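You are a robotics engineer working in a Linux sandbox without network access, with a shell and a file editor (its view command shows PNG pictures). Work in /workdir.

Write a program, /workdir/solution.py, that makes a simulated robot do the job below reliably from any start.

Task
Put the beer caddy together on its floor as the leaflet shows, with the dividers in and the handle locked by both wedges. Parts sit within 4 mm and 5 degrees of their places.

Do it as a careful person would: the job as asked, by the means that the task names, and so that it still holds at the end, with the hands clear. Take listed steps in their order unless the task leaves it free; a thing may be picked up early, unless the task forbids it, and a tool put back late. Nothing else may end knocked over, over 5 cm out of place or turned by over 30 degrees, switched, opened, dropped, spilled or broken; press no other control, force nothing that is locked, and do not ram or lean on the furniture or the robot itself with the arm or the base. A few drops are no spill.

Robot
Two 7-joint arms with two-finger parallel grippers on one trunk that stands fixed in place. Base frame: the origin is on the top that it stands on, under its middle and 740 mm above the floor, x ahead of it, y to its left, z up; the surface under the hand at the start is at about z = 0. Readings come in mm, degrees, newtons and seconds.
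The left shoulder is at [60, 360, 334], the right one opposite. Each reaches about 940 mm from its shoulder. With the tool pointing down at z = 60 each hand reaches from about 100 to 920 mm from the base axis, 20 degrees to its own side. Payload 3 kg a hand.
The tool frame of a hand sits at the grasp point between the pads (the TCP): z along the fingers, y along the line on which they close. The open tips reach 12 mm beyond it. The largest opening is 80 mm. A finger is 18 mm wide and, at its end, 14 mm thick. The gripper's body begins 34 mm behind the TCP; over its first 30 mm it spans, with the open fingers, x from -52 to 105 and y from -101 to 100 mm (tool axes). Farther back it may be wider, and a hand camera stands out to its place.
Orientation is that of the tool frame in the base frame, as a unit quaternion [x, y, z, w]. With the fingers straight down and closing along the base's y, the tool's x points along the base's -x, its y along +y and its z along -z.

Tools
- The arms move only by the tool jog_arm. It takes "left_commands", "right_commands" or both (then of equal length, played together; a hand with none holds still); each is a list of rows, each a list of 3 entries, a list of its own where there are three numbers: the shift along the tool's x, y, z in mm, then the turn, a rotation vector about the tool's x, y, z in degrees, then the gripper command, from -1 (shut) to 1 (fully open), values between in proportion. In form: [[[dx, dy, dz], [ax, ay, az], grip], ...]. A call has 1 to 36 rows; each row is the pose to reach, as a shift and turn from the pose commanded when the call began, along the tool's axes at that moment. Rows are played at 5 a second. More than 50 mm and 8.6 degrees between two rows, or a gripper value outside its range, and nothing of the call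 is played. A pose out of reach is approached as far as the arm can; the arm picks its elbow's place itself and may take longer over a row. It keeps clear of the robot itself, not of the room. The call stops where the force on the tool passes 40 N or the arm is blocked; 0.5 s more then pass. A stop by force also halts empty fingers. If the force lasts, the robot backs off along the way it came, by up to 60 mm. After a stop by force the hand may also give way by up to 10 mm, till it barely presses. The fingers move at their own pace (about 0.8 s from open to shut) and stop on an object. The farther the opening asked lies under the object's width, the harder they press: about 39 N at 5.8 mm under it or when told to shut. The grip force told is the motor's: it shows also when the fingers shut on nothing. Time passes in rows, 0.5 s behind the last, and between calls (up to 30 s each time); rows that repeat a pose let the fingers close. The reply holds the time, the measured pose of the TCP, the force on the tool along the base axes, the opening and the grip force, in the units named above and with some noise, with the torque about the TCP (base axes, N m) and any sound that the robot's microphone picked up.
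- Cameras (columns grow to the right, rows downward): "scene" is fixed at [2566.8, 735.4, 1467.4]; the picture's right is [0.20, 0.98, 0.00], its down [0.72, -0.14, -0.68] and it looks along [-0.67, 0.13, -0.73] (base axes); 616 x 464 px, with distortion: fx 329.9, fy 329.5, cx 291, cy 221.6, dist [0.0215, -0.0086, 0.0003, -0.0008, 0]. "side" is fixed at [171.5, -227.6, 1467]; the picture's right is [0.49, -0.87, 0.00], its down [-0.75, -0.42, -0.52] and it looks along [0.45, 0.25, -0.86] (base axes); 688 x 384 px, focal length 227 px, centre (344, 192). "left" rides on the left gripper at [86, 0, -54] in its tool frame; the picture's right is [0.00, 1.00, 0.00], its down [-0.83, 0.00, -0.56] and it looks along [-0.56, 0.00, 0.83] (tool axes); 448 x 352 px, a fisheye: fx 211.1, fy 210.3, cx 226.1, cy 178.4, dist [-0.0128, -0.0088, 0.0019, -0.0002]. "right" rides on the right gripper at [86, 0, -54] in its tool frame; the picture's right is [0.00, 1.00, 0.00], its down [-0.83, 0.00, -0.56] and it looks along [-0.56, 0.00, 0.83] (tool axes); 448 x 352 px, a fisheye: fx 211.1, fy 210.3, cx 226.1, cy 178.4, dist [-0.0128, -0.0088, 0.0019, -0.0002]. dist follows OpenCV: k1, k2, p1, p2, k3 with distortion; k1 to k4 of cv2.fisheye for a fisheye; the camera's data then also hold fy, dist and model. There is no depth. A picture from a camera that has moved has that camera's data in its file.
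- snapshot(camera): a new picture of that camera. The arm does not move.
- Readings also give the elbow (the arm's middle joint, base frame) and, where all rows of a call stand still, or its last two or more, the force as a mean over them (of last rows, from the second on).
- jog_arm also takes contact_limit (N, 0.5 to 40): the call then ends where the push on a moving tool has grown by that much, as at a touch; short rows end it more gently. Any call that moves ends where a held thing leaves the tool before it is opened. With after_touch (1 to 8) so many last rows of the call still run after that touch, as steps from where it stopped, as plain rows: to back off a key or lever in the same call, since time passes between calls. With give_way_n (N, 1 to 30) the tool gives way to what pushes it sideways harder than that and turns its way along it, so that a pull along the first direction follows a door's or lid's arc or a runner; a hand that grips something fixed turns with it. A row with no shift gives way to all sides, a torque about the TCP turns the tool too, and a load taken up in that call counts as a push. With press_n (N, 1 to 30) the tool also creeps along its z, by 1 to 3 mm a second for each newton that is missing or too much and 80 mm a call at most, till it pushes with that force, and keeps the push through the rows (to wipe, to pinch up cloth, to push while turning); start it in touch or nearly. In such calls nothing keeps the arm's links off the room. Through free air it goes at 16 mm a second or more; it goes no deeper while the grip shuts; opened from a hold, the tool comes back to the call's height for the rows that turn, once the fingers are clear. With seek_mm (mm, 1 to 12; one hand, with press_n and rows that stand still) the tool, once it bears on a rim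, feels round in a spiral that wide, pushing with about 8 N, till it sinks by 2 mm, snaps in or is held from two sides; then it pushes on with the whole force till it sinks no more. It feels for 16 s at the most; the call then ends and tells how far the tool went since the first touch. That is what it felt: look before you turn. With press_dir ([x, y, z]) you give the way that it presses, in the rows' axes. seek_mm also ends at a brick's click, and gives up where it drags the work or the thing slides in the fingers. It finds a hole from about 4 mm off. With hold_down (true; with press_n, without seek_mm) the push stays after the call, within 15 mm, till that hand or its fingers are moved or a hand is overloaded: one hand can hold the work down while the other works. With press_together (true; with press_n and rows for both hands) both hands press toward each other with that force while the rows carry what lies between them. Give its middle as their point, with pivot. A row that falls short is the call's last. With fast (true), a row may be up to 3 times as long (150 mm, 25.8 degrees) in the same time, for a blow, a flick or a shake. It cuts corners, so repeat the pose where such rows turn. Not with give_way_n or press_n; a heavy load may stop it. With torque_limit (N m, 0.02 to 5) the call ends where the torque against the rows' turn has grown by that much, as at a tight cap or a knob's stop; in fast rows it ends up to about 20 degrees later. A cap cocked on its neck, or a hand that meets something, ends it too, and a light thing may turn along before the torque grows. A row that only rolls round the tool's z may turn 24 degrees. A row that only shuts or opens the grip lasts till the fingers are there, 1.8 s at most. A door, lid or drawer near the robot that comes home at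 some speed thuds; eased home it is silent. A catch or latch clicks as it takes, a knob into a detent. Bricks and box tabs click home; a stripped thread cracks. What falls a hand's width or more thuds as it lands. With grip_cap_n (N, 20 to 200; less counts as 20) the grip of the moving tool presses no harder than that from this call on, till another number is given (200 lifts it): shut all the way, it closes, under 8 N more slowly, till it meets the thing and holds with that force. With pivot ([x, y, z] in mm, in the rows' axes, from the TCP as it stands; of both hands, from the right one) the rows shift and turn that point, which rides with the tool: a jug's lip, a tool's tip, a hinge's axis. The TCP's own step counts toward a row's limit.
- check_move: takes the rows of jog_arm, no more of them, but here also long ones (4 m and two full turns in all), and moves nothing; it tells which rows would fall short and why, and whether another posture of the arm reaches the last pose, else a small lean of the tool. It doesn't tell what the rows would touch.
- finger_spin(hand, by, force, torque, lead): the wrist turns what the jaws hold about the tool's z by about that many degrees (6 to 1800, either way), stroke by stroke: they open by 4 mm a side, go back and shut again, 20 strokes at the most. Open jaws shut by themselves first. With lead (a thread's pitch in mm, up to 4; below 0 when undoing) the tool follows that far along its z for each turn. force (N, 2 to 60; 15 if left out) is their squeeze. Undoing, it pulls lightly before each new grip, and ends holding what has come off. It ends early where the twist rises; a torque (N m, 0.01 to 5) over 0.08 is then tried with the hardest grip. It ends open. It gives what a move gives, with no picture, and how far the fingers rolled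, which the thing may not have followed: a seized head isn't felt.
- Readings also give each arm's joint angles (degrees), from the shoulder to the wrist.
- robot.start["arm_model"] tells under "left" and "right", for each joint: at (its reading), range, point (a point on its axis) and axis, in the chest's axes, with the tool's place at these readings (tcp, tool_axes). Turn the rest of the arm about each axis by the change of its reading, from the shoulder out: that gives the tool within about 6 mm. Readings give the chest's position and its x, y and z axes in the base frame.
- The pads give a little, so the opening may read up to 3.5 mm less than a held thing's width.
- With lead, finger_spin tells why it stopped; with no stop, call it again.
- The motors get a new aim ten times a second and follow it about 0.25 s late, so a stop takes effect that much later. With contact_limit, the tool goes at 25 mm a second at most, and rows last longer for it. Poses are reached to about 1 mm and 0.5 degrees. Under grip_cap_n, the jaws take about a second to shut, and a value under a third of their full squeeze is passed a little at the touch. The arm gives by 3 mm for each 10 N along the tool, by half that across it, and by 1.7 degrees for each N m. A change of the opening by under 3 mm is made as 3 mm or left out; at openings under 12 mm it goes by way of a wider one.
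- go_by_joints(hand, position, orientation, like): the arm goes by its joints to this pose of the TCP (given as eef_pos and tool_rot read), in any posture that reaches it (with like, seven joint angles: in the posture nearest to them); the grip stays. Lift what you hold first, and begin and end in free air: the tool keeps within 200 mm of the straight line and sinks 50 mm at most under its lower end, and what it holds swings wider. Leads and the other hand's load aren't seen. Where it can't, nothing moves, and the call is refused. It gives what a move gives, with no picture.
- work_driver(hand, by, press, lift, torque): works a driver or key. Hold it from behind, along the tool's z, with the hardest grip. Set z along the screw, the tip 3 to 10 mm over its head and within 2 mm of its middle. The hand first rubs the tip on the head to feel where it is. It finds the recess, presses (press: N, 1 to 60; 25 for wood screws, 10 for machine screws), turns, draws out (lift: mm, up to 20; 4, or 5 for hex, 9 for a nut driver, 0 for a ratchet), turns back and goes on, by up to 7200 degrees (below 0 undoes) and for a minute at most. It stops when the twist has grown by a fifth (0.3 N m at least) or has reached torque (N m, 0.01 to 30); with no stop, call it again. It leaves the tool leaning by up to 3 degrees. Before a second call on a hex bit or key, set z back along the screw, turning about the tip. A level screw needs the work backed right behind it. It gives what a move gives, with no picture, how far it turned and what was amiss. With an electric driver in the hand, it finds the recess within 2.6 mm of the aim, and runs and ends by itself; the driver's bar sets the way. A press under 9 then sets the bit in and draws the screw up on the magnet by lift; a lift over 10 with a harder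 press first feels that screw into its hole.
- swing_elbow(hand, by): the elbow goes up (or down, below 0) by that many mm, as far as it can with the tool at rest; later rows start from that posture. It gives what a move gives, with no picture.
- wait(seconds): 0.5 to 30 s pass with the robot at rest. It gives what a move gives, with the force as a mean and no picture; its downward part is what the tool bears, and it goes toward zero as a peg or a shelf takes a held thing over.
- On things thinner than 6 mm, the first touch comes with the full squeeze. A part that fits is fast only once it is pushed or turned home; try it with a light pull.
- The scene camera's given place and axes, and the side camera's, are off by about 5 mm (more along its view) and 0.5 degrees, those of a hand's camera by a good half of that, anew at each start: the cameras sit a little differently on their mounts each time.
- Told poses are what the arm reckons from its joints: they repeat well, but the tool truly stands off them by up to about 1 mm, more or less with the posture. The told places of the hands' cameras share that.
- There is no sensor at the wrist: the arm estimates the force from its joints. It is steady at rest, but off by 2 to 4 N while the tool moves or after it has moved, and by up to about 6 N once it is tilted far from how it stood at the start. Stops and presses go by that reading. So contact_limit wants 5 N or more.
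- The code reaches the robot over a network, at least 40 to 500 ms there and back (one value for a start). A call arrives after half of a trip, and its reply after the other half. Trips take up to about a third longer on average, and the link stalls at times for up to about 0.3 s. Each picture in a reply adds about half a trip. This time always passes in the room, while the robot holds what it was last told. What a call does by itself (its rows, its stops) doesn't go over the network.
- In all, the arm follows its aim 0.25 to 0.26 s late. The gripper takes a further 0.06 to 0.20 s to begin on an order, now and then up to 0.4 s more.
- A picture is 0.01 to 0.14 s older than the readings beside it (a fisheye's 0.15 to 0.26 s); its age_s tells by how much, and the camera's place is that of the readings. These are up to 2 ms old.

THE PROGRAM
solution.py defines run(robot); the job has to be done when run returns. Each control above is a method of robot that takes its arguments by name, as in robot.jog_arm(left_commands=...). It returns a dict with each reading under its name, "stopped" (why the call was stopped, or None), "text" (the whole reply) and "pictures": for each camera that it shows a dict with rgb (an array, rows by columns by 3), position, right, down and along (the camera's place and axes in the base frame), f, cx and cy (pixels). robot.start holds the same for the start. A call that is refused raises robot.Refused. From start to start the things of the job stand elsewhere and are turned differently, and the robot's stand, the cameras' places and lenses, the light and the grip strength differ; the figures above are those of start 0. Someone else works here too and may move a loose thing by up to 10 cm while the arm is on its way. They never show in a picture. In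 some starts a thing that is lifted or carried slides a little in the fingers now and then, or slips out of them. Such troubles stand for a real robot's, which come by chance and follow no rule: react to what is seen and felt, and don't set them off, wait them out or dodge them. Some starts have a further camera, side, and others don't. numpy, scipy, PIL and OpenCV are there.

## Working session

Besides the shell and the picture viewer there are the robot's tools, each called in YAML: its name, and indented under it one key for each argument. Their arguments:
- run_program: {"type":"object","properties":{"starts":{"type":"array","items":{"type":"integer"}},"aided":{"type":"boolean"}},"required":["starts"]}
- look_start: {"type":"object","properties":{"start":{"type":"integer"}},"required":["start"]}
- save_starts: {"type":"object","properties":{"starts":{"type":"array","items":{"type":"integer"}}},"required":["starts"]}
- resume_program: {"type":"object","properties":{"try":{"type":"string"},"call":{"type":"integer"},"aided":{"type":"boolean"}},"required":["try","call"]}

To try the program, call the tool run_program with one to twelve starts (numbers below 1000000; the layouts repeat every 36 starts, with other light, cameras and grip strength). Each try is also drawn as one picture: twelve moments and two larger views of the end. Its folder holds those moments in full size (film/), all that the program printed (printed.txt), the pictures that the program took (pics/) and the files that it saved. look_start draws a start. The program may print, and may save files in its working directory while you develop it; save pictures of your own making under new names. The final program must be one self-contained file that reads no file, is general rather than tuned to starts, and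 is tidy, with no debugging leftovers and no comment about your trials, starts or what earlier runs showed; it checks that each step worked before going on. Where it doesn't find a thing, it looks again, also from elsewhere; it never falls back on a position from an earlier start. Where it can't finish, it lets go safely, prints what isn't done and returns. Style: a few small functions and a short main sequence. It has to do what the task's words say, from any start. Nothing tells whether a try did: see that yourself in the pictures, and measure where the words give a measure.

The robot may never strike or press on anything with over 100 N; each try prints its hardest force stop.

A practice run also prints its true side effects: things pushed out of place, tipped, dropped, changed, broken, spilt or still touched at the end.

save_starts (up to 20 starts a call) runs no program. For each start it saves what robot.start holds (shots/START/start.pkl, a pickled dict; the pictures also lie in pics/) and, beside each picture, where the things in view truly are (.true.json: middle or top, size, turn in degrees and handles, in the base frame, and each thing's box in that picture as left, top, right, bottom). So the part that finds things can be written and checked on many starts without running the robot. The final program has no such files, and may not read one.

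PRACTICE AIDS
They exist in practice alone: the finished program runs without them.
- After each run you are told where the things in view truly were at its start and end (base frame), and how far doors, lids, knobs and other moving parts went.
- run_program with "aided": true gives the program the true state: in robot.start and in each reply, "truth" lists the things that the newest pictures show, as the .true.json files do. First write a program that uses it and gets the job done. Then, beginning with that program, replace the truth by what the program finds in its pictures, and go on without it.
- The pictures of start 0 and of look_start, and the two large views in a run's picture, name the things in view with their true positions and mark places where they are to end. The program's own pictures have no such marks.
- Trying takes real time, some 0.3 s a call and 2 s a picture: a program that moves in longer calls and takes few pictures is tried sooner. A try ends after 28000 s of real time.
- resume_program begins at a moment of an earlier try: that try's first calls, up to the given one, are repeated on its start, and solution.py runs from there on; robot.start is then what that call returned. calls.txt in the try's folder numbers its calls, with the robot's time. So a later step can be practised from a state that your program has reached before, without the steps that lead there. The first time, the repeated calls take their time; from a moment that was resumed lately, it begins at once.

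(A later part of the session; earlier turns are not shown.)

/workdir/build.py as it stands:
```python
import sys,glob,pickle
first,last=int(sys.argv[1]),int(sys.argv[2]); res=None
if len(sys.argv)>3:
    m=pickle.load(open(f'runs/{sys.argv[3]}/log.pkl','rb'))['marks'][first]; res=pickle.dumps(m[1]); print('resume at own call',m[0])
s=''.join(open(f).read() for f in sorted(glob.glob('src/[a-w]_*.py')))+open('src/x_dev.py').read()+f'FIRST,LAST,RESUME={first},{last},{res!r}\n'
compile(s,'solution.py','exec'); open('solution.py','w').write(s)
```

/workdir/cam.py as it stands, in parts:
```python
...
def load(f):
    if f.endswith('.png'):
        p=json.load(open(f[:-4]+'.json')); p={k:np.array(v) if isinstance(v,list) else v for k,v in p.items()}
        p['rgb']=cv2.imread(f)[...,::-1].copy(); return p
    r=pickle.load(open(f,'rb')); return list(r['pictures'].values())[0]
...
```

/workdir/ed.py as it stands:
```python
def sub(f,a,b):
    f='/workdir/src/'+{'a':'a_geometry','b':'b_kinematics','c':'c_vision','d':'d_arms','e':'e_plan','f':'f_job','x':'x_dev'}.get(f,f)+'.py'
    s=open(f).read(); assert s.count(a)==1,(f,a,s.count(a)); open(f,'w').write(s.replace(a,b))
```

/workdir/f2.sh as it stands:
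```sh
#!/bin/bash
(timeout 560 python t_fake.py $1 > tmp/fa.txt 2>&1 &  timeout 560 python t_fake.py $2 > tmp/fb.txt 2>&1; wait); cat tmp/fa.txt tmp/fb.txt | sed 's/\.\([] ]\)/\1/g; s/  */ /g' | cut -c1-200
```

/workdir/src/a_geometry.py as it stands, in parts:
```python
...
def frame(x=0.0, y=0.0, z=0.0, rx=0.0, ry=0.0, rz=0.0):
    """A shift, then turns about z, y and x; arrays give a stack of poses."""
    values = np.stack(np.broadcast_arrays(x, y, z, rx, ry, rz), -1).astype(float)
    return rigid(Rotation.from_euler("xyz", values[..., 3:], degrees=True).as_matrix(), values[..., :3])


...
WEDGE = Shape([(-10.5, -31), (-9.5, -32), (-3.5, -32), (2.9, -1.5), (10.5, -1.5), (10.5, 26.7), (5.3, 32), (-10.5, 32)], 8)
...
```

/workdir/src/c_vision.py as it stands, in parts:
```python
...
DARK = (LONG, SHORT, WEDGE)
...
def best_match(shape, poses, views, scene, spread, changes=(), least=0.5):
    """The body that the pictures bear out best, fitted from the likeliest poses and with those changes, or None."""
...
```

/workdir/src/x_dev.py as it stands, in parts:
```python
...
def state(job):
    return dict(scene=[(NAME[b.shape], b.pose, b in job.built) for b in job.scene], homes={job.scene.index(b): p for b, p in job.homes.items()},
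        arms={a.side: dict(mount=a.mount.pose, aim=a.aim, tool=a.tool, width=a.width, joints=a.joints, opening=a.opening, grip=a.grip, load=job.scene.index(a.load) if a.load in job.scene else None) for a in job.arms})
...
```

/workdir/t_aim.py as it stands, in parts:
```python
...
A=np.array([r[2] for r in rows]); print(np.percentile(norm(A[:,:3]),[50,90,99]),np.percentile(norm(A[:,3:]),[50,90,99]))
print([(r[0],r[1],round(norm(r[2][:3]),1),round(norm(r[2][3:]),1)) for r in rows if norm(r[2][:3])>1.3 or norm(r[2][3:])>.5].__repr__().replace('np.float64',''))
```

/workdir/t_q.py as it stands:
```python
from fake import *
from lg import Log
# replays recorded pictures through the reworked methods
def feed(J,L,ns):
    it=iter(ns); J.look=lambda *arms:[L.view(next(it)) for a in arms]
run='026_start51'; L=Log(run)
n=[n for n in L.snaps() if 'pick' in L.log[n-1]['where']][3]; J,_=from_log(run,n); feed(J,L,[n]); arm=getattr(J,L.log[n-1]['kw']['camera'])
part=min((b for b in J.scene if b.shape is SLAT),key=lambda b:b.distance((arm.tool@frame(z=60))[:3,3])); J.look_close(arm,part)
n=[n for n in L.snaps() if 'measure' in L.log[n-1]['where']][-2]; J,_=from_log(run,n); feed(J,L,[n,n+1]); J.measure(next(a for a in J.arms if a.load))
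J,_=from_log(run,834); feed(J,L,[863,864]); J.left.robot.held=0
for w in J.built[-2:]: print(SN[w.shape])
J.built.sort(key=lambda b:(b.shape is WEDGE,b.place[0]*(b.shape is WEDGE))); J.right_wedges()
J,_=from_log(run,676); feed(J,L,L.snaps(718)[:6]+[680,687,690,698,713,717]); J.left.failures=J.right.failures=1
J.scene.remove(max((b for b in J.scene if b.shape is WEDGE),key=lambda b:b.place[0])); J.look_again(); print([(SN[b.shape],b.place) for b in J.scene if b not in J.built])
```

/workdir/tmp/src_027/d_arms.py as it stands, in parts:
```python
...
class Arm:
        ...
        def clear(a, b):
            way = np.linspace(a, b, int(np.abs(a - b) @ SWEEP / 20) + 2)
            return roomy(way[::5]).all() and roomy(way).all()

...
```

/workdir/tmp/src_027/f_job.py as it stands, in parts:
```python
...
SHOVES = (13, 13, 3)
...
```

```bash
cd /workdir && for r in runs/02[4-7]_*; do echo $r; grep -hE '^(wedge|shoved|Setback: a wedge)' $r/printed.txt 2>/dev/null| sed 's/  */ /g; s/array//; s/np.float64//' ; done
```

```text
runs/024_start46
shoved left [-1.8 2.4 0.7] [ 0.1 -0.4 0.2 0.0 -0.1 0.1]
shoved right [ 0.8 0.7 -0.8] [-0.2 -0.3 -0.0 -0.1 0.0 -0.0]
shoved left [-2.0 -0.5 0.8] [-0.3 -0.7 -0.0 0.1 0.1 0.1]
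wedge [ 0.2 -0.1 -0.4 0.1 -5.9 -0.0] 0.84 [-2.2 2.2]
shoved left [-2.7 0.3 0.5] [-0.1 0.5 0.1 0.2 -0.1 -0.0]
shoved right [ 1.1 -0.7 0.6] [ 0.3 0.1 0.0 -0.2 -0.0 0.2]
shoved left [-1.2 2.1 0.5] [ 0.1 -0.5 -0.1 -0.1 0.2 0.2]
wedge [-2.0 -0.1 0.1 0.0 -4.0 -0.0] 0.69 [-1.7 3.9]
shoved left [-2.2 1.9 1.6] [-0.4 -0.5 -0.1 0.1 -0.0 0.1]
shoved right [-0.2 -1.1 -0.2] [-0.0 0.2 -0.2 0.1 -0.0 0.2]
shoved left [-0.4 2.2 0.2] [ 0.2 0.3 0.2 -0.0 0.1 0.2]
wedge [-0.8 -0.0 -0.4 0.0 -4.0 -0.0] 0.68 [-1.7 1.7]
shoved left [-2.3 1.7 1.6] [-0.1 0.3 0.3 -0.0 -0.0 -0.1]
shoved right [ 0.2 -0.2 0.4] [ 0.2 0.3 0.2 -0.2 0.1 -0.0]
shoved left [-2.6 0.6 1.1] [-0.1 0.6 -0.3 -0.1 0.1 0.2]
wedge [-1.9 -0.1 -0.2 0.0 -3.2 -0.0] 0.64 [-2.2 3.3]
wedge [-1.4 -0.0 -0.2 -0.1 -0.8 -0.1] 0.75 [-2.2 3.3]
runs/024_start47
shoved left [-0.9 -1.0 0.8] [-0.6 -0.2 -0.0 0.0 0.0 -0.1]
shoved right [ 1.1 -1.9 -0.7] [ 0.0 -0.0 -0.4 -0.2 -0.2 -0.0]
shoved left [-1.7 -1.2 -1.1] [ 0.1 -0.8 -0.6 -0.0 -0.1 0.1]
wedge [-0.7 0.1 -0.1 -0.1 -1.0 -0.1] 0.69 [-1.7 1.1]
wedge [-1.0 0.1 -0.1 -0.1 -1.1 -0.0] 0.72 [-1.7 1.1]
runs/024_start48
shoved left [-1.4 1.4 -1.1] [ 0.1 -0.1 0.4 0.0 0.1 -0.2]
shoved right [ 0.8 -0.4 1.3] [-0.1 0.5 -0.0 0.2 0.1 0.2]
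shoved left [-0.4 0.7 -2.0] [-0.1 -0.1 -0.4 0.1 0.1 -0.1]
wedge [-0.9 0.0 -0.1 -0.1 -0.1 -0.1] 0.75 [-2.2 1.1]
wedge [-2.0 -0.0 -0.3 -0.0 -1.1 -0.0] 0.72 [-2.2 1.1]
runs/024_start49
shoved left [0.3 1.6 0.5] [-0.3 0.0 -0.0 -0.1 0.0 -0.0]
shoved right [-0.2 -0.2 -0.6] [ 0.4 0.1 -0.3 0.0 0.0 -0.0]
shoved left [-1.6 1.1 -0.8] [-0.1 0.0 -0.1 0.1 -0.1 0.2]
wedge [-0.4 0.1 -0.1 -0.1 -2.3 -0.1] 0.8 [-1.7 1.1]
wedge [-1.5 0.1 0.0 -0.1 -0.1 -0.0] 0.75 [-1.7 1.1]
runs/025_start46
runs/025_start50
shoved left [0.9 0.9 1.5] [-0.6 0.1 -0.1 0.1 0.1 0.2]
shoved right [ 0.4 -0.9 -0.4] [ 0.5 -0.1 -0.1 0.0 -0.1 -0.2]
shoved left [ 3.7 -1.5 1.6] [-0.2 0.2 -0.2 0.0 -0.1 -0.1]
shoved left [0.8 1.2 1.5] [-0.5 0.4 0.2 0.1 0.2 0.1]
shoved right [2.5 0.2 0.0] [-0.1 -0.2 -0.7 -0.2 -0.1 -0.2]
shoved left [1.3 0.7 1.7] [ 0.0 0.0 0.2 0.1 0.2 -0.2]
shoved left [1.1 0.5 1.0] [ 0.1 -0.3 -0.0 0.1 -0.2 0.2]
shoved right [ 0.5 -1.3 0.1] [-0.3 0.0 -0.5 0.0 0.0 -0.1]
shoved left [0.7 0.0 1.1] [-0.4 -0.4 -0.2 0.1 0.2 -0.1]
shoved left [ 0.5 -1.3 -0.9] [-0.2 0.2 -0.2 0.2 0.2 0.3]
shoved right [ 1.1 -0.6 -0.1] [ 0.4 0.5 0.4 -0.0 -0.2 0.2]
shoved left [ 1.8 -3.4 1.3] [-0.1 0.1 0.3 0.1 -0.1 -0.2]
shoved left [ 1.8 0.3 -1.8] [-0.1 0.0 -0.1 -0.0 0.1 0.0]
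shoved right [ 1.2 -0.8 0.8] [-0.3 -0.3 -0.2 0.2 -0.1 0.1]
shoved left [ 0.8 -1.1 1.8] [-0.6 0.3 0.1 -0.2 0.1 -0.1]
shoved right [ 1.3 -0.3 -0.2] [-0.2 0.3 0.1 -0.1 0.0 -0.1]
shoved left [2.7 0.6 1.2] [-0.0 -0.1 -0.2 -0.1 -0.1 -0.2]
shoved left [2.4 0.3 2.0] [ 0.5 0.2 -0.4 0.1 -0.1 0.2]
shoved right [ 1.2 -0.7 -0.1] [ 0.3 -0.5 -0.7 -0.1 0.1 0.0]
shoved left [ 0.4 -0.8 2.3] [-0.0 0.1 -0.1 0.0 0.1 -0.1]
shoved right [ 0.8 0.4 -0.4] [-0.3 -0.7 -0.6 -0.2 -0.1 -0.2]
shoved left [ 0.3 -1.2 -0.7] [ 0.2 0.1 0.0 -0.1 -0.2 -0.1]
shoved left [ 0.8 0.3 -0.3] [ 0.4 -0.1 -0.2 -0.1 -0.3 0.0]
shoved right [ 0.4 -0.1 0.5] [ 0.5 -0.3 0.4 -0.2 -0.1 -0.1]
shoved left [-0.8 0.7 1.7] [-0.5 0.1 0.2 0.0 0.0 -0.1]
runs/026_start46
shoved left [-2.0 1.2 0.2] [-0.1 -0.1 0.1 -0.0 0.0 0.3]
shoved right [ 0.3 -1.0 -0.3] [-0.1 -0.0 -0.0 0.1 -0.2 -0.0]
shoved left [-1.9 1.7 0.3] [ 0.1 -0.0 -0.3 -0.1 0.1 -0.2]
shoved left [-3.1 1.8 0.8] [-0.2 -0.5 0.0 0.0 0.3 0.2]
shoved right [ 2.0 -1.1 0.9] [-0.6 -0.2 -0.5 -0.0 0.0 0.1]
shoved left [-1.7 0.0 0.6] [ 0.2 -0.4 -0.3 -0.1 0.3 0.1]
shoved left [-2.4 1.0 0.2] [-0.5 -0.1 -0.2 -0.1 -0.2 -0.1]
shoved right [ 1.1 -1.0 0.4] [-0.4 -0.3 -0.1 0.1 -0.3 0.2]
shoved left [-2.5 -0.2 -0.5] [ 0.5 0.5 -0.3 0.0 -0.1 -0.2]
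shoved left [-2.2 1.1 0.9] [-0.1 -0.1 0.2 0.1 -0.1 0.1]
shoved right [ 3.1 -0.5 -0.9] [-0.3 -0.9 -0.3 -0.1 -0.1 0.2]
shoved left [-1.6 1.7 1.2] [-0.1 0.3 -0.3 -0.1 0.1 0.2]
shoved left [-2.6 1.2 1.0] [-0.1 -0.2 -0.2 0.1 0.0 0.1]
shoved right [ 0.4 -0.2 -1.0] [ 0.1 0.1 -0.4 0.1 -0.1 0.1]
shoved left [-2.2 1.2 1.4] [-0.4 0.3 0.4 0.1 0.0 -0.2]
runs/026_start51
shoved left [-2.6 0.9 0.4] [-0.4 -0.3 -0.1 0.1 0.1 0.1]
shoved right [ 1.4 -0.8 0.6] [-0.0 0.2 -0.2 -0.1 -0.1 -0.1]
shoved left [-1.6 0.1 -0.7] [-0.1 0.2 -0.5 0.0 -0.2 -0.1]
shoved left [-3.0 0.2 0.4] [-0.8 -0.1 -0.7 -0.0 0.1 0.1]
shoved right [ 4.5 -0.4 -1.5] [-0.5 -0.1 -0.4 -0.2 -0.1 0.1]
shoved left [-1.8 0.2 0.2] [-0.4 -0.4 -0.0 0.0 0.1 -0.1]
shoved left [-2.6 -0.8 0.3] [-0.2 -0.4 -0.3 0.2 0.1 0.1]
shoved right [ 2.0 -0.9 -0.4] [-0.0 -0.3 -0.3 0.1 -0.1 0.0]
shoved left [-2.3 -0.5 0.5] [-0.0 0.5 -0.2 0.0 0.1 0.0]
shoved left [-0.8 -0.2 0.5] [ 0.2 -0.1 0.2 -0.1 0.0 0.1]
shoved right [3.8 1.1 0.3] [-0.1 -0.8 -0.9 -0.2 -0.1 -0.1]
shoved left [-1.8 0.2 0.9] [ 0.7 -0.4 -0.3 0.1 -0.1 0.0]
shoved left [-2.0 -0.8 -1.2] [-0.1 0.0 0.3 -0.0 -0.1 0.1]
shoved right [ 3.0 -1.5 -1.8] [ 0.1 -0.0 -0.3 0.0 -0.1 -0.1]
shoved left [-1.4 0.2 0.5] [-0.4 0.4 0.5 0.1 0.1 0.1]
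runs/027_start52
shoved left [-3.6 -0.3 0.1] [ 0.5 -0.6 0.3 -0.0 -0.0 0.1]
shoved right [ 3.0 0.2 -0.6] [-0.4 0.0 -0.6 -0.2 -0.2 -0.0]
shoved left [ 0.1 -0.9 -0.5] [ 0.1 -0.2 0.1 0.1 0.2 -0.0]
wedge (([ 0.3, 0.7, -0.2, -0.1, -0.7, -0.1]), (0.75)) [-1.1 -0.6]
wedge (([-0.2, 0.0, -0.1, -0.1, -0.6, -0.0]), (0.72)) [-1.1 -0.6]
runs/027_start53
runs/027_start55
runs/027_start56
runs/027_start57
shoved left [-2.5 -1.5 -1.7] [-0.0 -0.1 0.1 0.1 0.0 -0.1]
shoved right [ 2.5 -0.7 0.8] [-0.7 0.5 -0.5 -0.2 -0.1 -0.1]
shoved left [-1.6 -0.3 -1.5] [ 0.4 -0.2 -0.3 -0.1 0.0 0.1]
wedge (([-0.5, 0.3, -0.1, -0.1, -0.9, -0.1]), (0.7)) [-1.7 1.1]
wedge (([-0.8, 0.5, -0.5, -0.1, -0.6, -0.1]), (0.76)) [-1.7 1.1]
runs/027_start58
shoved left [-3.1 0.0 -0.7] [ 0.5 -0.3 -0.2 -0.1 -0.0 0.0]
shoved right [3.6 0.8 0.8] [-0.3 -0.1 -0.5 -0.0 0.2 0.2]
shoved left [-2.5 -1.4 -2.1] [-0.3 0.5 0.1 -0.0 -0.0 -0.2]
wedge (([-0.4, 0.2, -0.3, -0.1, -1.3, -0.0]), (0.78)) [-1.1 0.6]
wedge (([ 0.3, -0.1, 0.0, -0.1, -3.0, -0.1]), (0.8)) [-1.1 0.6]
Setback: a wedge does not stand straight.
shoved left [-4.8 -0.6 -1.9] [ 0.6 -0.2 0.0 0.0 -0.1 0.1]
shoved right [ 3.9 1.9 -0.4] [ 0.8 -0.2 -0.2 -0.2 0.2 0.0]
shoved left [-2.6 -1.0 -1.5] [-0.4 -0.1 -0.1 -0.1 -0.0 0.2]
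wedge (([ 1.6, -0.0, 0.5, -0.0, -4.4, -0.1]), (0.65)) [-1.1 0.6]
Setback: a wedge does not stand straight.
shoved left [-5.0 -0.5 -1.0] [ 0.3 0.4 -0.1 0.2 -0.0 -0.2]
shoved right [4.7 2.1 0.9] [ 0.2 0.3 -0.5 0.0 0.2 0.2]
shoved left [-2.3 -1.0 -1.7] [-0.6 0.4 -0.7 -0.0 -0.0 -0.1]
wedge None [-0.6 0.0]
Setback: a wedge does not stand straight.
shoved left [-3.6 0.0 -1.0] [ 0.4 -0.1 -0.9 0.2 -0.0 -0.0]
shoved right [3.8 2.8 1.5] [ 0.0 -0.0 -0.4 -0.1 0.3 0.2]
shoved left [-4.6 0.2 -0.8] [-0.3 0.3 -0.6 0.2 -0.1 -0.0]
wedge (([-0.7, 0.2, -0.3, -0.1, -1.7, 0.0]), (0.59)) [-1.1 1.1]
wedge (([ 0.1, -0.1, -0.3, -0.0, -2.5, -0.0]), (0.73)) [-1.1 1.1]
runs/027_start59
shoved left [-1.3 0.5 -1.3] [-0.5 0.1 -0.0 0.1 -0.1 0.1]
shoved right [ 1.7 -0.1 0.3] [-0.3 -0.2 -0.6 0.3 -0.3 0.1]
shoved left [-0.5 -0.9 -0.3] [-0.1 -0.4 -0.4 -0.0 -0.1 -0.0]
wedge (([-0.2, -0.5, -0.1, 0.2, -0.6, -0.1]), (0.75)) [-0.6 0.0]
wedge (([-2.5, 0.3, -0.2, -0.1, 3.5, 0.0]), (0.69)) [-0.6 0.0]
Setback: a wedge does not stand straight.
shoved left [-2.7 0.1 -0.7] [ 0.6 -0.4 -0.1 0.0 -0.0 0.2]
shoved right [ 1.6 -0.4 -2.0] [ 0.6 -0.0 -0.3 0.1 0.1 0.1]
shoved left [1.0 1.4 0.0] [-0.2 0.2 -0.2 0.0 -0.0 0.1]
wedge (([-0.1, -0.2, 0.4, -0.1, -1.3, 0.0]), (0.6)) [-0.6 0.0]
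wedge (([ 0.3, 0.0, -0.2, 0.0, -2.3, -0.0]), (0.76)) [-0.6 0.0]
runs/027_start60
runs/027_start61
shoved left [-5.9 -0.8 1.7] [ 0.5 -0.0 -0.0 -0.0 0.2 -0.1]
shoved right [ 6.1 0.7 -0.6] [-0.4 -0.1 -0.2 0.0 0.0 -0.1]
shoved left [-2.3 1.2 1.8] [-0.2 0.2 -0.2 -0.0 -0.0 0.1]
wedge (([ 0.5, 0.5, -0.3, -0.1, -2.1, -0.2]), (0.87)) [-1.1 0.0]
wedge (([-0.5, 0.3, -0.4, -0.1, -1.4, -0.1]), (0.78)) [-1.1 0.0]
runs/027_start63
shoved left [-3.3 -1.7 -0.8] [ 0.9 -0.2 -0.2 0.1 0.1 0.1]
shoved right [ 2.1 -3.0 2.0] [-0.2 -0.0 -0.3 0.2 0.0 0.0]
shoved left [-1.2 -0.1 -1.6] [ 0.1 0.6 -0.0 -0.2 -0.1 0.0]
wedge (([-0.6, 0.2, -0.4, -0.1, -1.7, -0.1]), (0.61)) [-0.6 0.6]
wedge (([ 0.8, -0.0, -0.1, -0.1, -2.7, -0.0]), (0.73)) [-0.6 0.6]
runs/027_start64
runs/027_start65
shoved left [-3.6 -1.2 -1.8] [ 0.8 -0.1 0.1 -0.2 -0.1 0.1]
shoved right [4.2 0.6 0.7] [-0.3 -0.7 -0.6 0.0 0.2 -0.0]
shoved left [-1.1 -1.6 -0.4] [ 0.3 -0.1 0.2 0.0 -0.1 0.1]
wedge (([-0.4, 0.7, -0.1, -0.1, -0.3, -0.1]), (0.67)) [-0.6 0.0]
wedge (([ 0.3, -0.0, -0.3, -0.0, -1.3, -0.1]), (0.73)) [-0.6 0.0]
```

```bash
cd /workdir && cat > e_w.py <<'EOF'
from ed import sub
sub('c','''[np.zeros((0, 4, 4))], shape in DARK''','''[np.zeros((0, 4, 4), np.float32)], shape in DARK''')
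sub('c','''found.append(frame(*self.grid[tuple(left.T)].T, rz=yaw) @ stance)''','''found.append(np.float32(frame(*self.grid[tuple(left.T)].T, rz=yaw) @ stance))''')
sub('f','''SHOVES = (13, 13, 3)
''','''LONG_SHOVE, SHORT_SHOVE = 12.5, 2.7
''')
sub('f','''        self.left.other, self.right.other = self.right, self.left
''','''        self.left.other, self.right.other, self.last_shove = self.right, self.left, SHORT_SHOVE
''')
sub('f','''zip(self.built[-2:] * 2, SHOVES):''','''zip(self.built[-2:] * 2, (LONG_SHOVE, LONG_SHOVE, self.last_shove)):''')
sub('f','''        for wedge in self.built[-2:]:
            seen = best_match(WEDGE''','''        for wedge, remedy in zip(self.built[-2:], (0.6, -0.6)):
            seen = best_match(WEDGE''')
sub('f','''> 3 + self.left.failures / 4:
''','''> 3.3 + self.left.failures / 5:
                self.last_shove += remedy * bool(seen)
''')
EOF
python e_w.py; cat t_slip.py; ls runs | wc -l; python t_slip.py 2>&1 | tail -60
```

```text
from lg import *
import re
for d in sorted(glob.glob('runs/0[12]*')):
    try: t=open(d+'/printed.txt').read()
    except: continue
    if 'left the tool' not in t: continue
    try: L=Log(d[5:])
    except: print(d,'nolog'); continue
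    for n,e in enumerate(L.log,1):
        r=e.get('reply',{})
        if 'left the tool' in (r.get('stopped') or r.get('text','')):
            k=e['kw'].get('hand') or ('left' if 'left_commands' in e['kw'] else 'right'); st=e['state']; a=st['arms'][k]
            if a['load'] is None: print(d[5:],n,'noload'); continue
            m=max(j for j in range(1,n) if 'grab' in L.log[j-1]['where']); g=L.log[m-1]['reply']
            print(d[5:],n,st['scene'][a['load']][0],e['where'][-4:],'dt',round(r['clock']-g['clock'],1),'from',np.round(g[k+'_eef_pos']),'by',np.round(np.subtract(r[k+'_eef_pos'],g[k+'_eef_pos'])),'w',g[k+'_grip_width'],'FAIL' if 'Stopped b' in t else 'ok')
94
013_start0 398 SLAT ['mount', 'pick', 'move', 'jog'] dt 2.3 from [744. -16.  36.] by [-0.  0. 41.] w 8.5 ok
014_start2 88 PANEL ['mount', 'pick', 'move', 'jog'] dt 1.7 from [ 278. -299.  274.] by [ 0. -1. 33.] w 11.8 ok
015_start4 94 PANEL ['mount', 'pick', 'move', 'jog'] dt 1.9 from [ 279. -299.  274.] by [ 0.  0. 34.] w 12.0 ok
017_start10 115 PANEL ['place', 'pick', 'move', 'jog'] dt 2.3 from [ 278. -299.  274.] by [ 0.  0. 50.] w 12.0 FAIL
017_start12 431 SLAT ['place', 'pick', 'move', 'jog'] dt 1.7 from [ 820. -206.   36.] by [ 0. -1. 37.] w 8.6 FAIL
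017_start12 698 SLAT ['travel', 'go', 'swing', 'go_by_joints'] dt 83.0 from [ 820. -210.   36.] by [-292.   56.  476.] w 8.6 FAIL
017_start15 292 SLAT ['place', 'pick', 'move', 'jog'] dt 1.9 from [744. -14.  36.] by [ 0.  0. 43.] w 8.6 FAIL
017_start15 386 SLAT ['place', 'pick', 'move', 'jog'] dt 2.0 from [782. -15.  35.] by [ 0.  0. 45.] w 8.6 FAIL
017_start15 425 SLAT ['place', 'pick', 'move', 'jog'] dt 1.9 from [781. -14.  35.] by [ 0. -0. 39.] w 9.0 FAIL
019_start22 60 HANDLE ['place', 'pick', 'move', 'jog'] dt 1.8 from [582. -31.  15.] by [-0. -0. 39.] w 19.5 FAIL
019_start22 432 SLAT ['travel', 'go', 'swing', 'go_by_joints'] dt 5.7 from [ 819. -206.   36.] by [-11.  26. 115.] w 8.6 FAIL
019_start54 641 SLAT ['place', 'pick', 'move', 'jog'] dt 1.9 from [ 819. -117.   36.] by [-0.  0. 42.] w 8.4 FAIL
020_start23 770 WEDGE ['insert', 'advance', 'move', 'jog'] dt 78.1 from [ 390. -285.   61.] by [ 43. 119. 272.] w 20.7 FAIL
020_start27 616 SHORT ['place', 'pick', 'move', 'jog'] dt 1.7 from [ 919. -183.   86.] by [ 2. -1. 34.] w 13.9 ok
020_start27 880 WEDGE ['place', 'pick', 'move', 'jog'] dt 2.0 from [ 730. -285.   62.] by [-1.  0. 39.] w 20.5 ok
020_start30 442 SLAT ['travel', 'go', 'swing', 'go_by_joints'] dt 5.6 from [ 253. -237.   32.] by [ 35. -23. 105.] w 8.5 ok
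021_start23 620 SHORT ['place', 'pick', 'move', 'jog'] dt 2.9 from [ 921. -185.   86.] by [ 2. -0. 49.] w 16.8 FAIL
022_start40 577 SHORT ['place', 'pick', 'move', 'jog'] dt 1.6 from [ 916. -186.   86.] by [ 3.  0. 28.] w 14.0 ok
025_start46 526 LONG ['place', 'pick', 'move', 'jog'] dt 2.2 from [ 226. -120.   94.] by [-0. -1. 48.] w 4.7 FAIL
026_start46 635 HANDLE ['place', 'pick', 'move', 'jog'] dt 1.5 from [422.  32.  16.] by [-0.  0. 26.] w 19.5 ok
027_start57 60 HANDLE ['place', 'pick', 'move', 'jog'] dt 1.8 from [525. -15.  15.] by [ 0.  0. 33.] w 19.6 ok
027_start60 435 SLAT ['travel', 'go', 'swing', 'go_by_joints'] dt 4.9 from [ 253. -239.   31.] by [ 68. -40. 160.] w 8.4 FAIL
027_start60 623 SHORT ['travel', 'go', 'swing', 'go_by_joints'] dt 7.3 from [ 917. -183.   82.] by [-12.  32. 117.] w 16.4 FAIL
027_start64 712 WEDGE ['travel', 'go', 'swing', 'go_by_joints'] dt 5.8 from [ 390. -336.   53.] by [ 34. 115. 304.] w 20.5 FAIL
```

```bash
cd /workdir && cat > e_x.py <<'EOF'
from ed import sub
sub('x',"""            except s.Refused as x: print('REFUSED', name, x); e['refused'] = str(x); raise
            e['reply'] = r; s.clock""","""            except s.Refused as x: print('REFUSED', name, x); e['refused'] = str(x); keep(e); raise
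            keep(dict(e, reply=r)); e.clear(); e['reply'] = None; s.clock""")
sub('x',"class Spy:","""def keep(e):
    with open('log.stream', 'ab') as f: pickle.dump(e, f)
class Spy:""")
sub('x',"""state(job))
        _mount""","""state(job)); keep(dict(marks=marks))
        _mount""")
sub('x',"""    pickle.dump(dict(log=spy.log, marks=marks), open('log.pkl', 'wb'))
    print('cpu', round(time.process_time()),""","""    import resource
    print('MB', resource.getrusage(0).ru_maxrss >> 10, 'cpu', round(time.process_time()),""")
EOF
python e_x.py; cat > conv.py <<'EOF'
import glob,pickle,os
for p in glob.glob('/workdir/runs/*/log.stream')+glob.glob('/workdir/runs/*/*/log.stream'):
    log,marks=[],{}
    with open(p,'rb') as f:
        while True:
            try: e=pickle.load(f)
            except Exception: break
            if 'marks' in e: marks=e['marks']
            else: log.append(e)
    pickle.dump(dict(log=log,marks=marks),open(p[:-6]+'pkl','wb')); os.remove(p)
EOF
grep -n "log.pkl" *.py | head -5; python build.py 0 14; timeout 500 python t_q.py 2>&1 | tail -20 | cut -c1-200
```

```text
build.py:4:    m=pickle.load(open(f'runs/{sys.argv[3]}/log.pkl','rb'))['marks'][first]; res=pickle.dumps(m[1]); print('resume at own call',m[0])
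e_x.py:11:sub('x',"""    pickle.dump(dict(log=spy.log, marks=marks), open('log.pkl', 'wb'))
lg.py:5:        s.dir=glob.glob(f'/workdir/runs/{run}')[0]; d=pickle.load(open(s.dir+'/log.pkl','rb')); s.log=d['log']; s.marks=d['marks']
solution.py:1620:    pickle.dump(dict(log=spy.log, marks=marks), open('log.pkl', 'wb'))
t_gj.py:3:for d in sorted(glob.glob('runs/'+sys.argv[1]+'/log.pkl')):
[0.87, 0.87] [] pick right [ 338.01 -110.47   22.96] moved [ 0.23  1.41  0.03 -0.14 -0.01 -0.02]
[0.55, 0.39, 0.35] in hand 0.66 [-0.37 -0.24 -0.74  0.14  0.01  0.  ] 0.01
wedge
wedge
shoved left [0. 0. 0.] [ 0.  0.  0.  0. -0.  0.]
shoved right [0. 0. 0.] [-0.  0. -0.  0.  0. -0.]
shoved left [0. 0. 0.] [ 0.  0.  0.  0. -0.  0.]
[0.7, 0.62, 0.6] 
wedge (array([-0.09,  0.12, -0.06, -0.02, -1.04, -0.07]), np.float64(0.7)) [-1.1   0.55]
[0.78, 0.7, 0.66] 
wedge (array([-0.66, -0.16, -0.47,  0.09, -0.91, -0.04]), np.float64(0.78)) [-1.1   0.55]
again [ 558.84 -164.71  252.  ] 0.75
again [ 388.4  -283.72   35.7 ] 0.71
[0.0, 0.0, 0.0] [0.5, 0.5, 0.43] [0.0] [('leaflet', array([ 536.58, -405.69,  137.58])), ('wedge', array([ 388.4 , -283.72,   35.7 ])), ('wedge', array([ 731.46, -284.58,   35.7 ])), ('bar', array([ 5
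```

```bash
cd /workdir && timeout 550 ./f2.sh 3 18 | tail -40
```

```text
===== 3
-1 handle pick [583 8] l c4.2 u20 lean[-0 0] cam[1 0] | eye 300 az-70 sl55 | put l c0.4 u-20 lean[ 0 -0] cam[1 0] | 5s robot 30
0 end panel pick [ 850 -300] r c0.9 u8 lean[-10 -0] cam[-1 0] | eye 288 az115 sl50 | put r c0.4 u8 lean[ 0 -10] cam[ 0 -1] | 1s robot 61
1 end panel pick [ 270 -300] l c0.7 u8 lean[-0 -0] cam[-1 0] | noroute eye 360 az-35 sl65 | put l c0.3 u8 lean[0 0] cam[-0 1] | 5s robot 93
2 slat pick [ 338 -110] r c3.9 u0 lean[ 0 16] cam[ 0 -1] | eye 336 az70 sl58 | put r c1.5 u-0 lean[16 -0] cam[-1 -0] | 9s robot 135
3 slat pick [ 376 -110] r c4.9 u-64 lean[0 8] cam[ 0 -1] | eye 240 az102 sl54 | eye 336 az-90 sl58 | put l c0.7 u-29 lean[0 0] cam[ 1 -0] | 7s robot 192
4 slat pick [ 744 -110] l c5.3 u-64 lean[-0 8] cam[-0 1] | eye 240 az-102 sl54 | eye 336 az90 sl58 | put r c0.9 u0 lean[16 0] cam[-1 -0] | 6s robot 246
5 slat pick [265 -93] r c8.0 u-95 lean[-0 25] cam[ 0 -1] | eye 240 az20 sl92 | eye 336 az-90 sl58 | put l c0.9 u-0 lean[-16 0] cam[1 0] | 5s robot 305
6 slat pick [ 782 -110] l c8.5 u-64 lean[-7 25] cam[0 1] | eye 240 az-168 sl121 | noroute 
 room [26.61 25.32] 128 [[ 74 -15 1 157 -94 101 90]
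 [ -8 33 12 105 84 135 14]] [[ 359 -88 380]
 [ 537 -137 404]] other [ 475 -125 490]

 TROUBLE there is no clear way for the right arm ['<lambda>', 'place', 'carry', 'hand_over', 'trav', 'travel']
6s robot 328
7 slat pick [ 820 -110] r c8.1 u95 lean[ 0 -35] cam[-0 1] | eye 240 az21 sl93 | eye 336 az-90 sl58 | put l c0.4 u0 lean[ 8 -0] cam[-1 -0] | 3s robot 387
8 long divider pick [ 225 -120] l c5.8 u0 lean[ -0 -12] cam[-0 1] | eye 270 az-90 sl60 | put l c2.5 u-0 lean[12 0] cam[-1 -0] | 15s robot 424
9 short divider pick [ 875 -130] r c7.1 u54 lean[-11 -28] cam[ 0 -1] | eye 280 az130 sl50 | put r c0.9 u-54 lean[ 0 -28] cam[ 0 -1] | 4s robot 462
10 short divider pick [ 921 -130] r c19.9 u54 lean[-25 -40] cam[-0 1] | eye 240 az38 sl72 | eye 280 az-50 sl50 | put l c0.7 u-54 lean[-0 20] cam[-0 1] | 4s robot 519
11 handle pick [550 29] l c8.9 u-129 lean[-0 0] cam[1 0] | eye 240 az-40 sl65 | put l c2.0 u-129 lean[ 0 -0] cam[1 0] | eye 200 az-100 sl65 | 4s robot 563
12 wedgeeye 190 az125 sl55 | eye 190 az-55 sl55 | pick [ 389 -285] l c1.0 u0 lean[-0 -8] cam[0 1] | eye 285 az-120 sl65 | put l c0.3 u0 lean[ 0 -8] cam[-0 1] | 4s robot 608
13 wedgeeye 190 az125 sl55 | eye 190 az-55 sl55 | pick [ 730 -285] r c1.8 u0 lean[-0 -8] cam[0 1] | eye 285 az80 sl65 | put r c0.5 u0 lean[-0 -8] cam[-0 1] | 1s robot 658
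===== 18
-1 handle pick [ 553 -117] r c4.2 u20 lean[0 0] cam[ 1 -0] | eye 300 az70 sl55 | put r c0.4 u-20 lean[ 0 -0] cam[ 1 -0] | 4s robot 31
0 end panel pick [ 850 -400] r c0.9 u8 lean[-10 -0] cam[-1 0] | eye 240 az135 sl65 | put r c0.4 u8 lean[ -0 -10] cam[-0 -1] | 1s robot 62
1 end panel pick [ 270 -400] r c1.8 u8 lean[20 -0] cam[-1 0] | eye 288 az65 sl50 | put r c0.5 u8 lean[ 0 -20] cam[-0 1] | 1s robot 94
2 slat pick [ 338 -210] r c4.2 u0 lean[ 0 16] cam[ 0 -1] | eye 336 az70 sl58 | put r c1.4 u-0 lean[16 0] cam[-1 -0] | 8s robot 138
3 slat pick [ 376 -210] r c5.0 u-64 lean[ 0 16] cam[ 0 -1] | eye 240 az135 sl88 | eye 336 az-90 sl58 | put l c0.6 u-29 lean[0 0] cam[ 1 -0] | 7s robot 199
4 slat pick [ 744 -210] r c7.0 u-64 lean[-0 -0] cam[-0 1] | eye 336 az70 sl58 | put r c1.7 u-64 lean[0 0] cam[ 1 -0] | 7s robot 248
5 slat pick [ 782 -210] r c5.7 u-64 lean[ 0 16] cam[ 0 -1] | eye 240 az20 sl91 | eye 336 az-90 sl58 | put l c0.9 u0 lean[-16 -0] cam[ 1 -0] | 4s robot 311
6 slat pick [ 271 -195] l c8.4 u-95 lean[-1 16] cam[-0 1] | eye 240 az-135 sl88 | eye 336 az70 sl58 | put r c0.9 u0 lean[16 0] cam[-1 -0] | 5s robot 370
7 slat pick [ 820 -210] r c8.0 u-64 lean[-8 16] cam[-0 -1] | eye 240 az135 sl88 | eye 336 az-90 sl58 | put l c0.4 u0 lean[8 0] cam[-1 0] | 4s robot 431
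8 long divider pick [ 225 -220] l c10.0 u-52 lean[ 0 -8] cam[ 0 -1] | eye 270 az-90 sl60 | put l c4.8 u-52 lean[ 8 -0] cam[1 0] | 12s robot 473
9 short divider pick [ 875 -230] r c6.0 u54 lean[ -5 -28] cam[ 0 -1] | eye 280 az130 sl50 | put r c0.9 u-54 lean[ -0 -28] cam[-0 -1] | 4s robot 512
10 short divider pick [ 921 -230] r c17.4 u54 lean[-23 -34] cam[ 0 -1] | eye 240 az38 sl70 | eye 280 az-50 sl50 | put l c0.7 u-54 lean[-0 20] cam[-0 1] | 3s robot 566
11 handle pick [550 -71] l c9.1 u105 lean[-0 -0] cam[-1 0] | eye 300 az-100 sl65 | put l c2.6 u-105 lean[-0 0] cam[ 1 -0] | eye 240 az-120 sl65 | 3s robot 608
12 wedgeeye 190 az125 sl55 | eye 190 az-55 sl55 | eye 190 az125 sl70 | eye 190 az-55 sl55 | pick [ 730 -385] r c1.6 u0 lean[ -0 -12] cam[0 1] | eye 228 az120 sl80 | put r c0.4 u0 lean[-0 12] cam[-0 -1
13 wedgeeye 228 az125 sl70 | eye 190 az-55 sl55 | pick [ 390 -385] r c1.8 u0 lean[-0 -4] cam[0 1] | eye 228 az80 sl80 | put r c0.3 u0 lean[0 4] cam[ 0 -1] | 2s robot 738
```

```bash
cd /workdir && python build.py 0 14 && rm -rf tmp/src_028 && cp -r src tmp/src_028
```

```text
(no output)
```

run_program:
  starts: [66,67,68,69,70,71,72,73,74,75,76,77]

```text
start 66: the program ran to its end; ended at 1466 s after 926 calls; force stops 0; side effects: none; picture: runs/028_start66/film.png
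truly, at the start (base frame, mm): end panel middle [850.0, -300.0, 145.0], turned 90.0 degrees; side slat middle [820.0, -110.0, 23.0], turned -90.0 degrees; side slat middle [782.0, -110.0, 23.0], turned -90.0 degrees; side slat middle [744.0, -110.0, 23.0], turned -90.0 degrees; short divider middle [875.0, -130.0, 49.0], turned -90.0 degrees; walnut wedge middle [730.0, -285.0, 36.0], turned 0.0 degrees; end panel middle [270.0, -300.0, 145.0], turned 90.0 degrees; side slat middle [376.0, -110.0, 23.0], turned -90.0 degrees; side slat middle [338.0, -110.0, 23.0], turned -90.0 degrees; side slat middle [271.0, -143.0, 19.0], turned -102.0 degrees; short divider middle [921.0, -130.0, 49.0], turned -90.0 degrees; walnut wedge middle [390.0, -285.0, 36.0], turned -180.0 degrees; long divider middle [225.0, -120.0, 52.0], turned -90.0 degrees; handle bar middle [580.0, -9.0, 9.0], turned -180.0 degrees; caddy leaflet middle [547.0, -437.0, 133.0], turned 176.0 degrees; caddy floor middle [560.0, -165.0, 9.0], turned 180.0 degrees
truly, at the end (base frame, mm): end panel middle [668.0, -165.0, 143.0], turned 180.0 degrees; side slat middle [559.0, -237.0, 113.0], turned 0.0 degrees; side slat middle [559.0, -93.0, 75.0], turned 180.0 degrees; side slat middle [559.0, -237.0, 75.0], turned 0.0 degrees; short divider middle [594.0, -165.0, 63.0], turned -90.0 degrees; walnut wedge middle [684.0, -165.0, 263.0], turned 0.0 degrees; end panel middle [452.0, -165.0, 143.0], turned 0.0 degrees; side slat middle [559.0, -94.0, 37.0], turned 180.0 degrees; side slat middle [559.0, -237.0, 37.0], turned 180.0 degrees; side slat middle [559.0, -93.0, 113.0], turned 0.0 degrees; short divider middle [526.0, -165.0, 63.0], turned -90.0 degrees; walnut wedge middle [434.0, -165.0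, 262.0], turned 180.0 degrees; long divider middle [560.0, -165.0, 60.0], turned 0.0 degrees; handle bar middle [558.0, -165.0, 252.0], turned -180.0 degrees
.4 -0.0  0.1 -0.0  0.0 -0.0] 0.03
stop [ 3.0  0.0 35.0] nudge [0.0 0.0 0.0] [ 0.3 -0.3  0.9] lag 0.4 sway [0.6 0.0] off [ 1.3 -0.6  0.4 -0.1  0.1 -0.3]
[0.48, 0.42, 0.21] in hand 0.58 [-0.2  0.1  0.2 -0.0 -0.0 -0.0] 0.06
stop [ 2.0  0.0 22.0] nudge [0.0 0.0 0.0] [-0.5 -0.6  1.4] lag 0.1 sway [0.6 0.0] off [ 0.1  0.1  0.1 -0.1  0.1 -0.3]
placed [ 0.8 -0.1  0.3 -0.3 -1.5  0.0] 0.66 [ 0.6 -0.6]
  #888 stopped in row 14 (right hand): the force on the tool changed by as much as was asked; the commanded pose now lies on the row's line, as far along as the tool got
pressed [ 0.5 -0.7  0.0] -0.9
shoved left [ 0.4  0.8 -0.2] [ 0.1 -0.3 -0.3 -0.1  0.2  0.0]
shoved right [ 1.6  0.4 -0.8] [-0.4 -0.4 -0.3 -0.1 -0.2  0.0]
shoved left [-0.4  1.4 -0.3] [ 0.6  0.4  0.1  0.1  0.1 -0.2]
[0.78, 0.72, 0.65] 
wedge (array([ 0.1,  0.2, -0.3, -0.1, -2.8, -0.0]), np.float64(0.78)) [-1.7  0.6]
[0.72, 0.68, 0.64] 
wedge (array([-0.8,  0.1, -0.3, -0.1,  0.4, -0.1]), np.float64(0.72)) [-1.7  0.6]
MB 385 cpu 238 
------------------------------------------------------------------------------------------------------------------------------------------------------------------------------------------------------------------------------------------------------------------------------------------------------------------------------------------------------------------------------------------------------------------------------------------------------------------------------------------------------------------------------------------------------------------------------------------------------------------------------------------------------------------------------------------------------------------------------------------------------------------------------------------------------------------------------------------------------------------------------------------------------------------------------------------------------------------------------------------------------------------------------------------------------------------------------------------------------------------------------------------------------------------------------------------------------------------------------------------------------------------------------------------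------------------------------------------------------------------------------------------------------------------------------------------------------------------------------------------------------------------------------------------------------------------

start 67: the program ran to its end; ended at 1508 s after 948 calls; force stops 0; side effects: none; picture: runs/028_start67/film.png
truly, at the start (base frame, mm): end panel middle [850.0, -300.0, 145.0], turned 90.0 degrees; side slat middle [820.0, -110.0, 23.0], turned -90.0 degrees; side slat middle [782.0, -110.0, 23.0], turned -90.0 degrees; side slat middle [744.0, -110.0, 23.0], turned -90.0 degrees; short divider middle [875.0, -130.0, 49.0], turned -90.0 degrees; walnut wedge middle [730.0, -285.0, 36.0], turned 0.0 degrees; end panel middle [270.0, -300.0, 145.0], turned 90.0 degrees; side slat middle [376.0, -110.0, 23.0], turned -90.0 degrees; side slat middle [338.0, -110.0, 23.0], turned -90.0 degrees; side slat middle [300.0, -110.0, 23.0], turned -90.0 degrees; short divider middle [921.0, -130.0, 49.0], turned -90.0 degrees; walnut wedge middle [390.0, -285.0, 36.0], turned -180.0 degrees; long divider middle [225.0, -120.0, 52.0], turned -90.0 degrees; handle bar middle [560.0, -15.0, 9.0], turned 170.0 degrees; caddy leaflet middle [560.0, -441.0, 133.0], turned 180.0 degrees; caddy floor middle [560.0, -165.0, 9.0], turned 180.0 degrees
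truly, at the end (base frame, mm): end panel middle [668.0, -165.0, 143.0], turned 180.0 degrees; side slat middle [559.0, -94.0, 75.0], turned 0.0 degrees; side slat middle [559.0, -237.0, 113.0], turned 0.0 degrees; side slat middle [559.0, -237.0, 75.0], turned 0.0 degrees; short divider middle [595.0, -166.0, 63.0], turned -90.0 degrees; walnut wedge middle [685.0, -166.0, 262.0], turned 0.0 degrees; end panel middle [452.0, -165.0, 143.0], turned 0.0 degrees; side slat middle [559.0, -94.0, 37.0], turned -180.0 degrees; side slat middle [559.0, -237.0, 37.0], turned 180.0 degrees; side slat middle [560.0, -94.0, 113.0], turned 180.0 degrees; short divider middle [526.0, -166.0, 63.0], turned -90.0 degrees; walnut wedge middle [435.0, -165.0, 262.0], turned 180.0 degrees; long divider middle [561.0, -166.0, 60.0], turned 0.0 degrees; handle bar middle [559.0, -165.0, 252.0], turned 180.0 degrees
  0.0 -0.0] 0.05
in hand 0.82 [-0.2  0.1  0.3 -0.0  0.0  0.0] 0.0
stop [ 3.0  0.0 35.0] nudge [0.0 0.0 0.0] [3.2 1.1 0.4] lag 0.8 sway [0.0 0.6] off [ 0.1 -0.3  0.8 -0.3  0.0  0.1]
in hand 0.78 [ 0.2  0.1  0.1 -0.1 -0.0  0.0] 0.01
stop [ 2.0  0.0 22.0] nudge [0.0 0.0 0.0] [2.1 1.4 0.1] lag 0.4 sway [0.6 0.6] off [-0.3 -0.1  0.3 -0.4  0.0  0.1]
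placed [ 0.5 -0.5 -0.9 -0.2 -2.3  0.1] 0.51 [0.6 0.6]
  #910 stopped in row 14 (right hand): the force on the tool changed by as much as was asked; the commanded pose now lies on the row's line, as far along as the tool got
pressed [2.5 1.5 2.9] -0.4
shoved left [-1.3  1.8 -0.9] [ 0.6 -0.4  0.4 -0.0  0.1 -0.2]
shoved right [ 4.0  0.3 -0.6] [-0.6 -0.1 -0.4  0.1 -0.3 -0.0]
shoved left [ 0.3  1.3 -1.0] [ 0.5  0.0 -0.2  0.0 -0.1  0.1]
[0.78, 0.74, 0.73] 
wedge (array([-0.3,  0.0, -0.2, -0.0, -0.8, -0.0]), np.float64(0.78)) [-0.6  0.0]
[0.8, 0.78, 0.78] 
wedge (array([-0.2, -0.4, -0.1,  0.0, -1.1, -0.1]), np.float64(0.8)) [-0.6  0.0]
MB 357 cpu 225 
------------------------------------------------------------------------------------------------------------------------------------------------------------------------------------------------------------------------------------------------------------------------------------------------------------------------------------------------------------------------------------------------------------------------------------------------------------------------------------------------------------------------------------------------------------------------------------------------------------------------------------------------------------------------------------------------------------------------------------------------------------------------------------------------------------------------------------------------------------------------------------------------------------------------------------------------------------------------------------------------------------------------------------------------------------------------------------------------------------------------------------------------------------------------------------------------------------------------------------------------------------------------------------------------------------------------------------------------------------------------------------------------------------------------------------------------------------------------------------------------------------------------------------------------------------

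start 68: the program ran to its end; ended at 1562 s after 827 calls; force stops 0; side effects: none; picture: runs/028_start68/film.png
truly, at the start (base frame, mm): end panel middle [850.0, -300.0, 145.0], turned 90.0 degrees; side slat middle [820.0, -110.0, 23.0], turned -90.0 degrees; side slat middle [782.0, -110.0, 23.0], turned -90.0 degrees; side slat middle [744.0, -110.0, 23.0], turned -90.0 degrees; short divider middle [875.0, -130.0, 49.0], turned -90.0 degrees; walnut wedge middle [730.0, -285.0, 36.0], turned 0.0 degrees; end panel middle [270.0, -300.0, 145.0], turned 90.0 degrees; side slat middle [376.0, -110.0, 23.0], turned -90.0 degrees; side slat middle [338.0, -110.0, 23.0], turned -90.0 degrees; side slat middle [300.0, -110.0, 23.0], turned -90.0 degrees; short divider middle [921.0, -130.0, 49.0], turned -90.0 degrees; walnut wedge middle [390.0, -285.0, 36.0], turned -180.0 degrees; long divider middle [225.0, -120.0, 52.0], turned -90.0 degrees; handle bar middle [564.0, -16.0, 9.0], turned 167.0 degrees; caddy leaflet middle [504.0, -439.0, 133.0], turned 178.0 degrees; caddy floor middle [560.0, -165.0, 9.0], turned 180.0 degrees
truly, at the end (base frame, mm): end panel middle [668.0, -165.0, 143.0], turned 180.0 degrees; side slat middle [559.0, -93.0, 75.0], turned 180.0 degrees; side slat middle [559.0, -237.0, 113.0], turned 0.0 degrees; side slat middle [559.0, -237.0, 75.0], turned 0.0 degrees; short divider middle [595.0, -165.0, 63.0], turned -90.0 degrees; walnut wedge middle [685.0, -166.0, 262.0], turned 0.0 degrees; end panel middle [452.0, -165.0, 143.0], turned 0.0 degrees; side slat middle [559.0, -93.0, 37.0], turned 180.0 degrees; side slat middle [559.0, -237.0, 37.0], turned 180.0 degrees; side slat middle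 [560.0, -94.0, 113.0], turned 180.0 degrees; short divider middle [526.0, -165.0, 63.0], turned -90.0 degrees; walnut wedge middle [434.0, -164.0, 262.0], turned 180.0 degrees; long divider middle [560.0, -166.0, 60.0], turned 0.0 degrees; handle bar middle [559.0, -165.0, 252.0], turned 180.0 degrees
 [-0.6 -0.1 -0.1  0.0  0.0  0.0] 0.06
stop [ 3.0  0.0 35.0] nudge [0.0 0.0 0.0] [-0.8 -0.2  0.9] lag -0.0 sway [0.6 0.6] off [ 0.3  0.4 -0.0  0.1  0.0  0.0]
[0.48, 0.37, 0.32] in hand 0.5 [-0.1 -0.0 -0.0 -0.0 -0.0  0.0] 0.0
stop [ 2.0  0.0 22.0] nudge [0.0 0.0 0.0] [-0.4 -1.2  0.6] lag -0.1 sway [0.6 0.6] off [ 0.2  0.2 -0.1  0.1  0.0  0.0]
placed [ 0.8 -0.4 -0.5 -0.7 -1.2  0.0] 0.76 [0.6 0.6]
  #789 stopped in row 14 (right hand): the force on the tool changed by as much as was asked; the commanded pose now lies on the row's line, as far along as the tool got
pressed [-0.5 -0.9  0.6] 0.1
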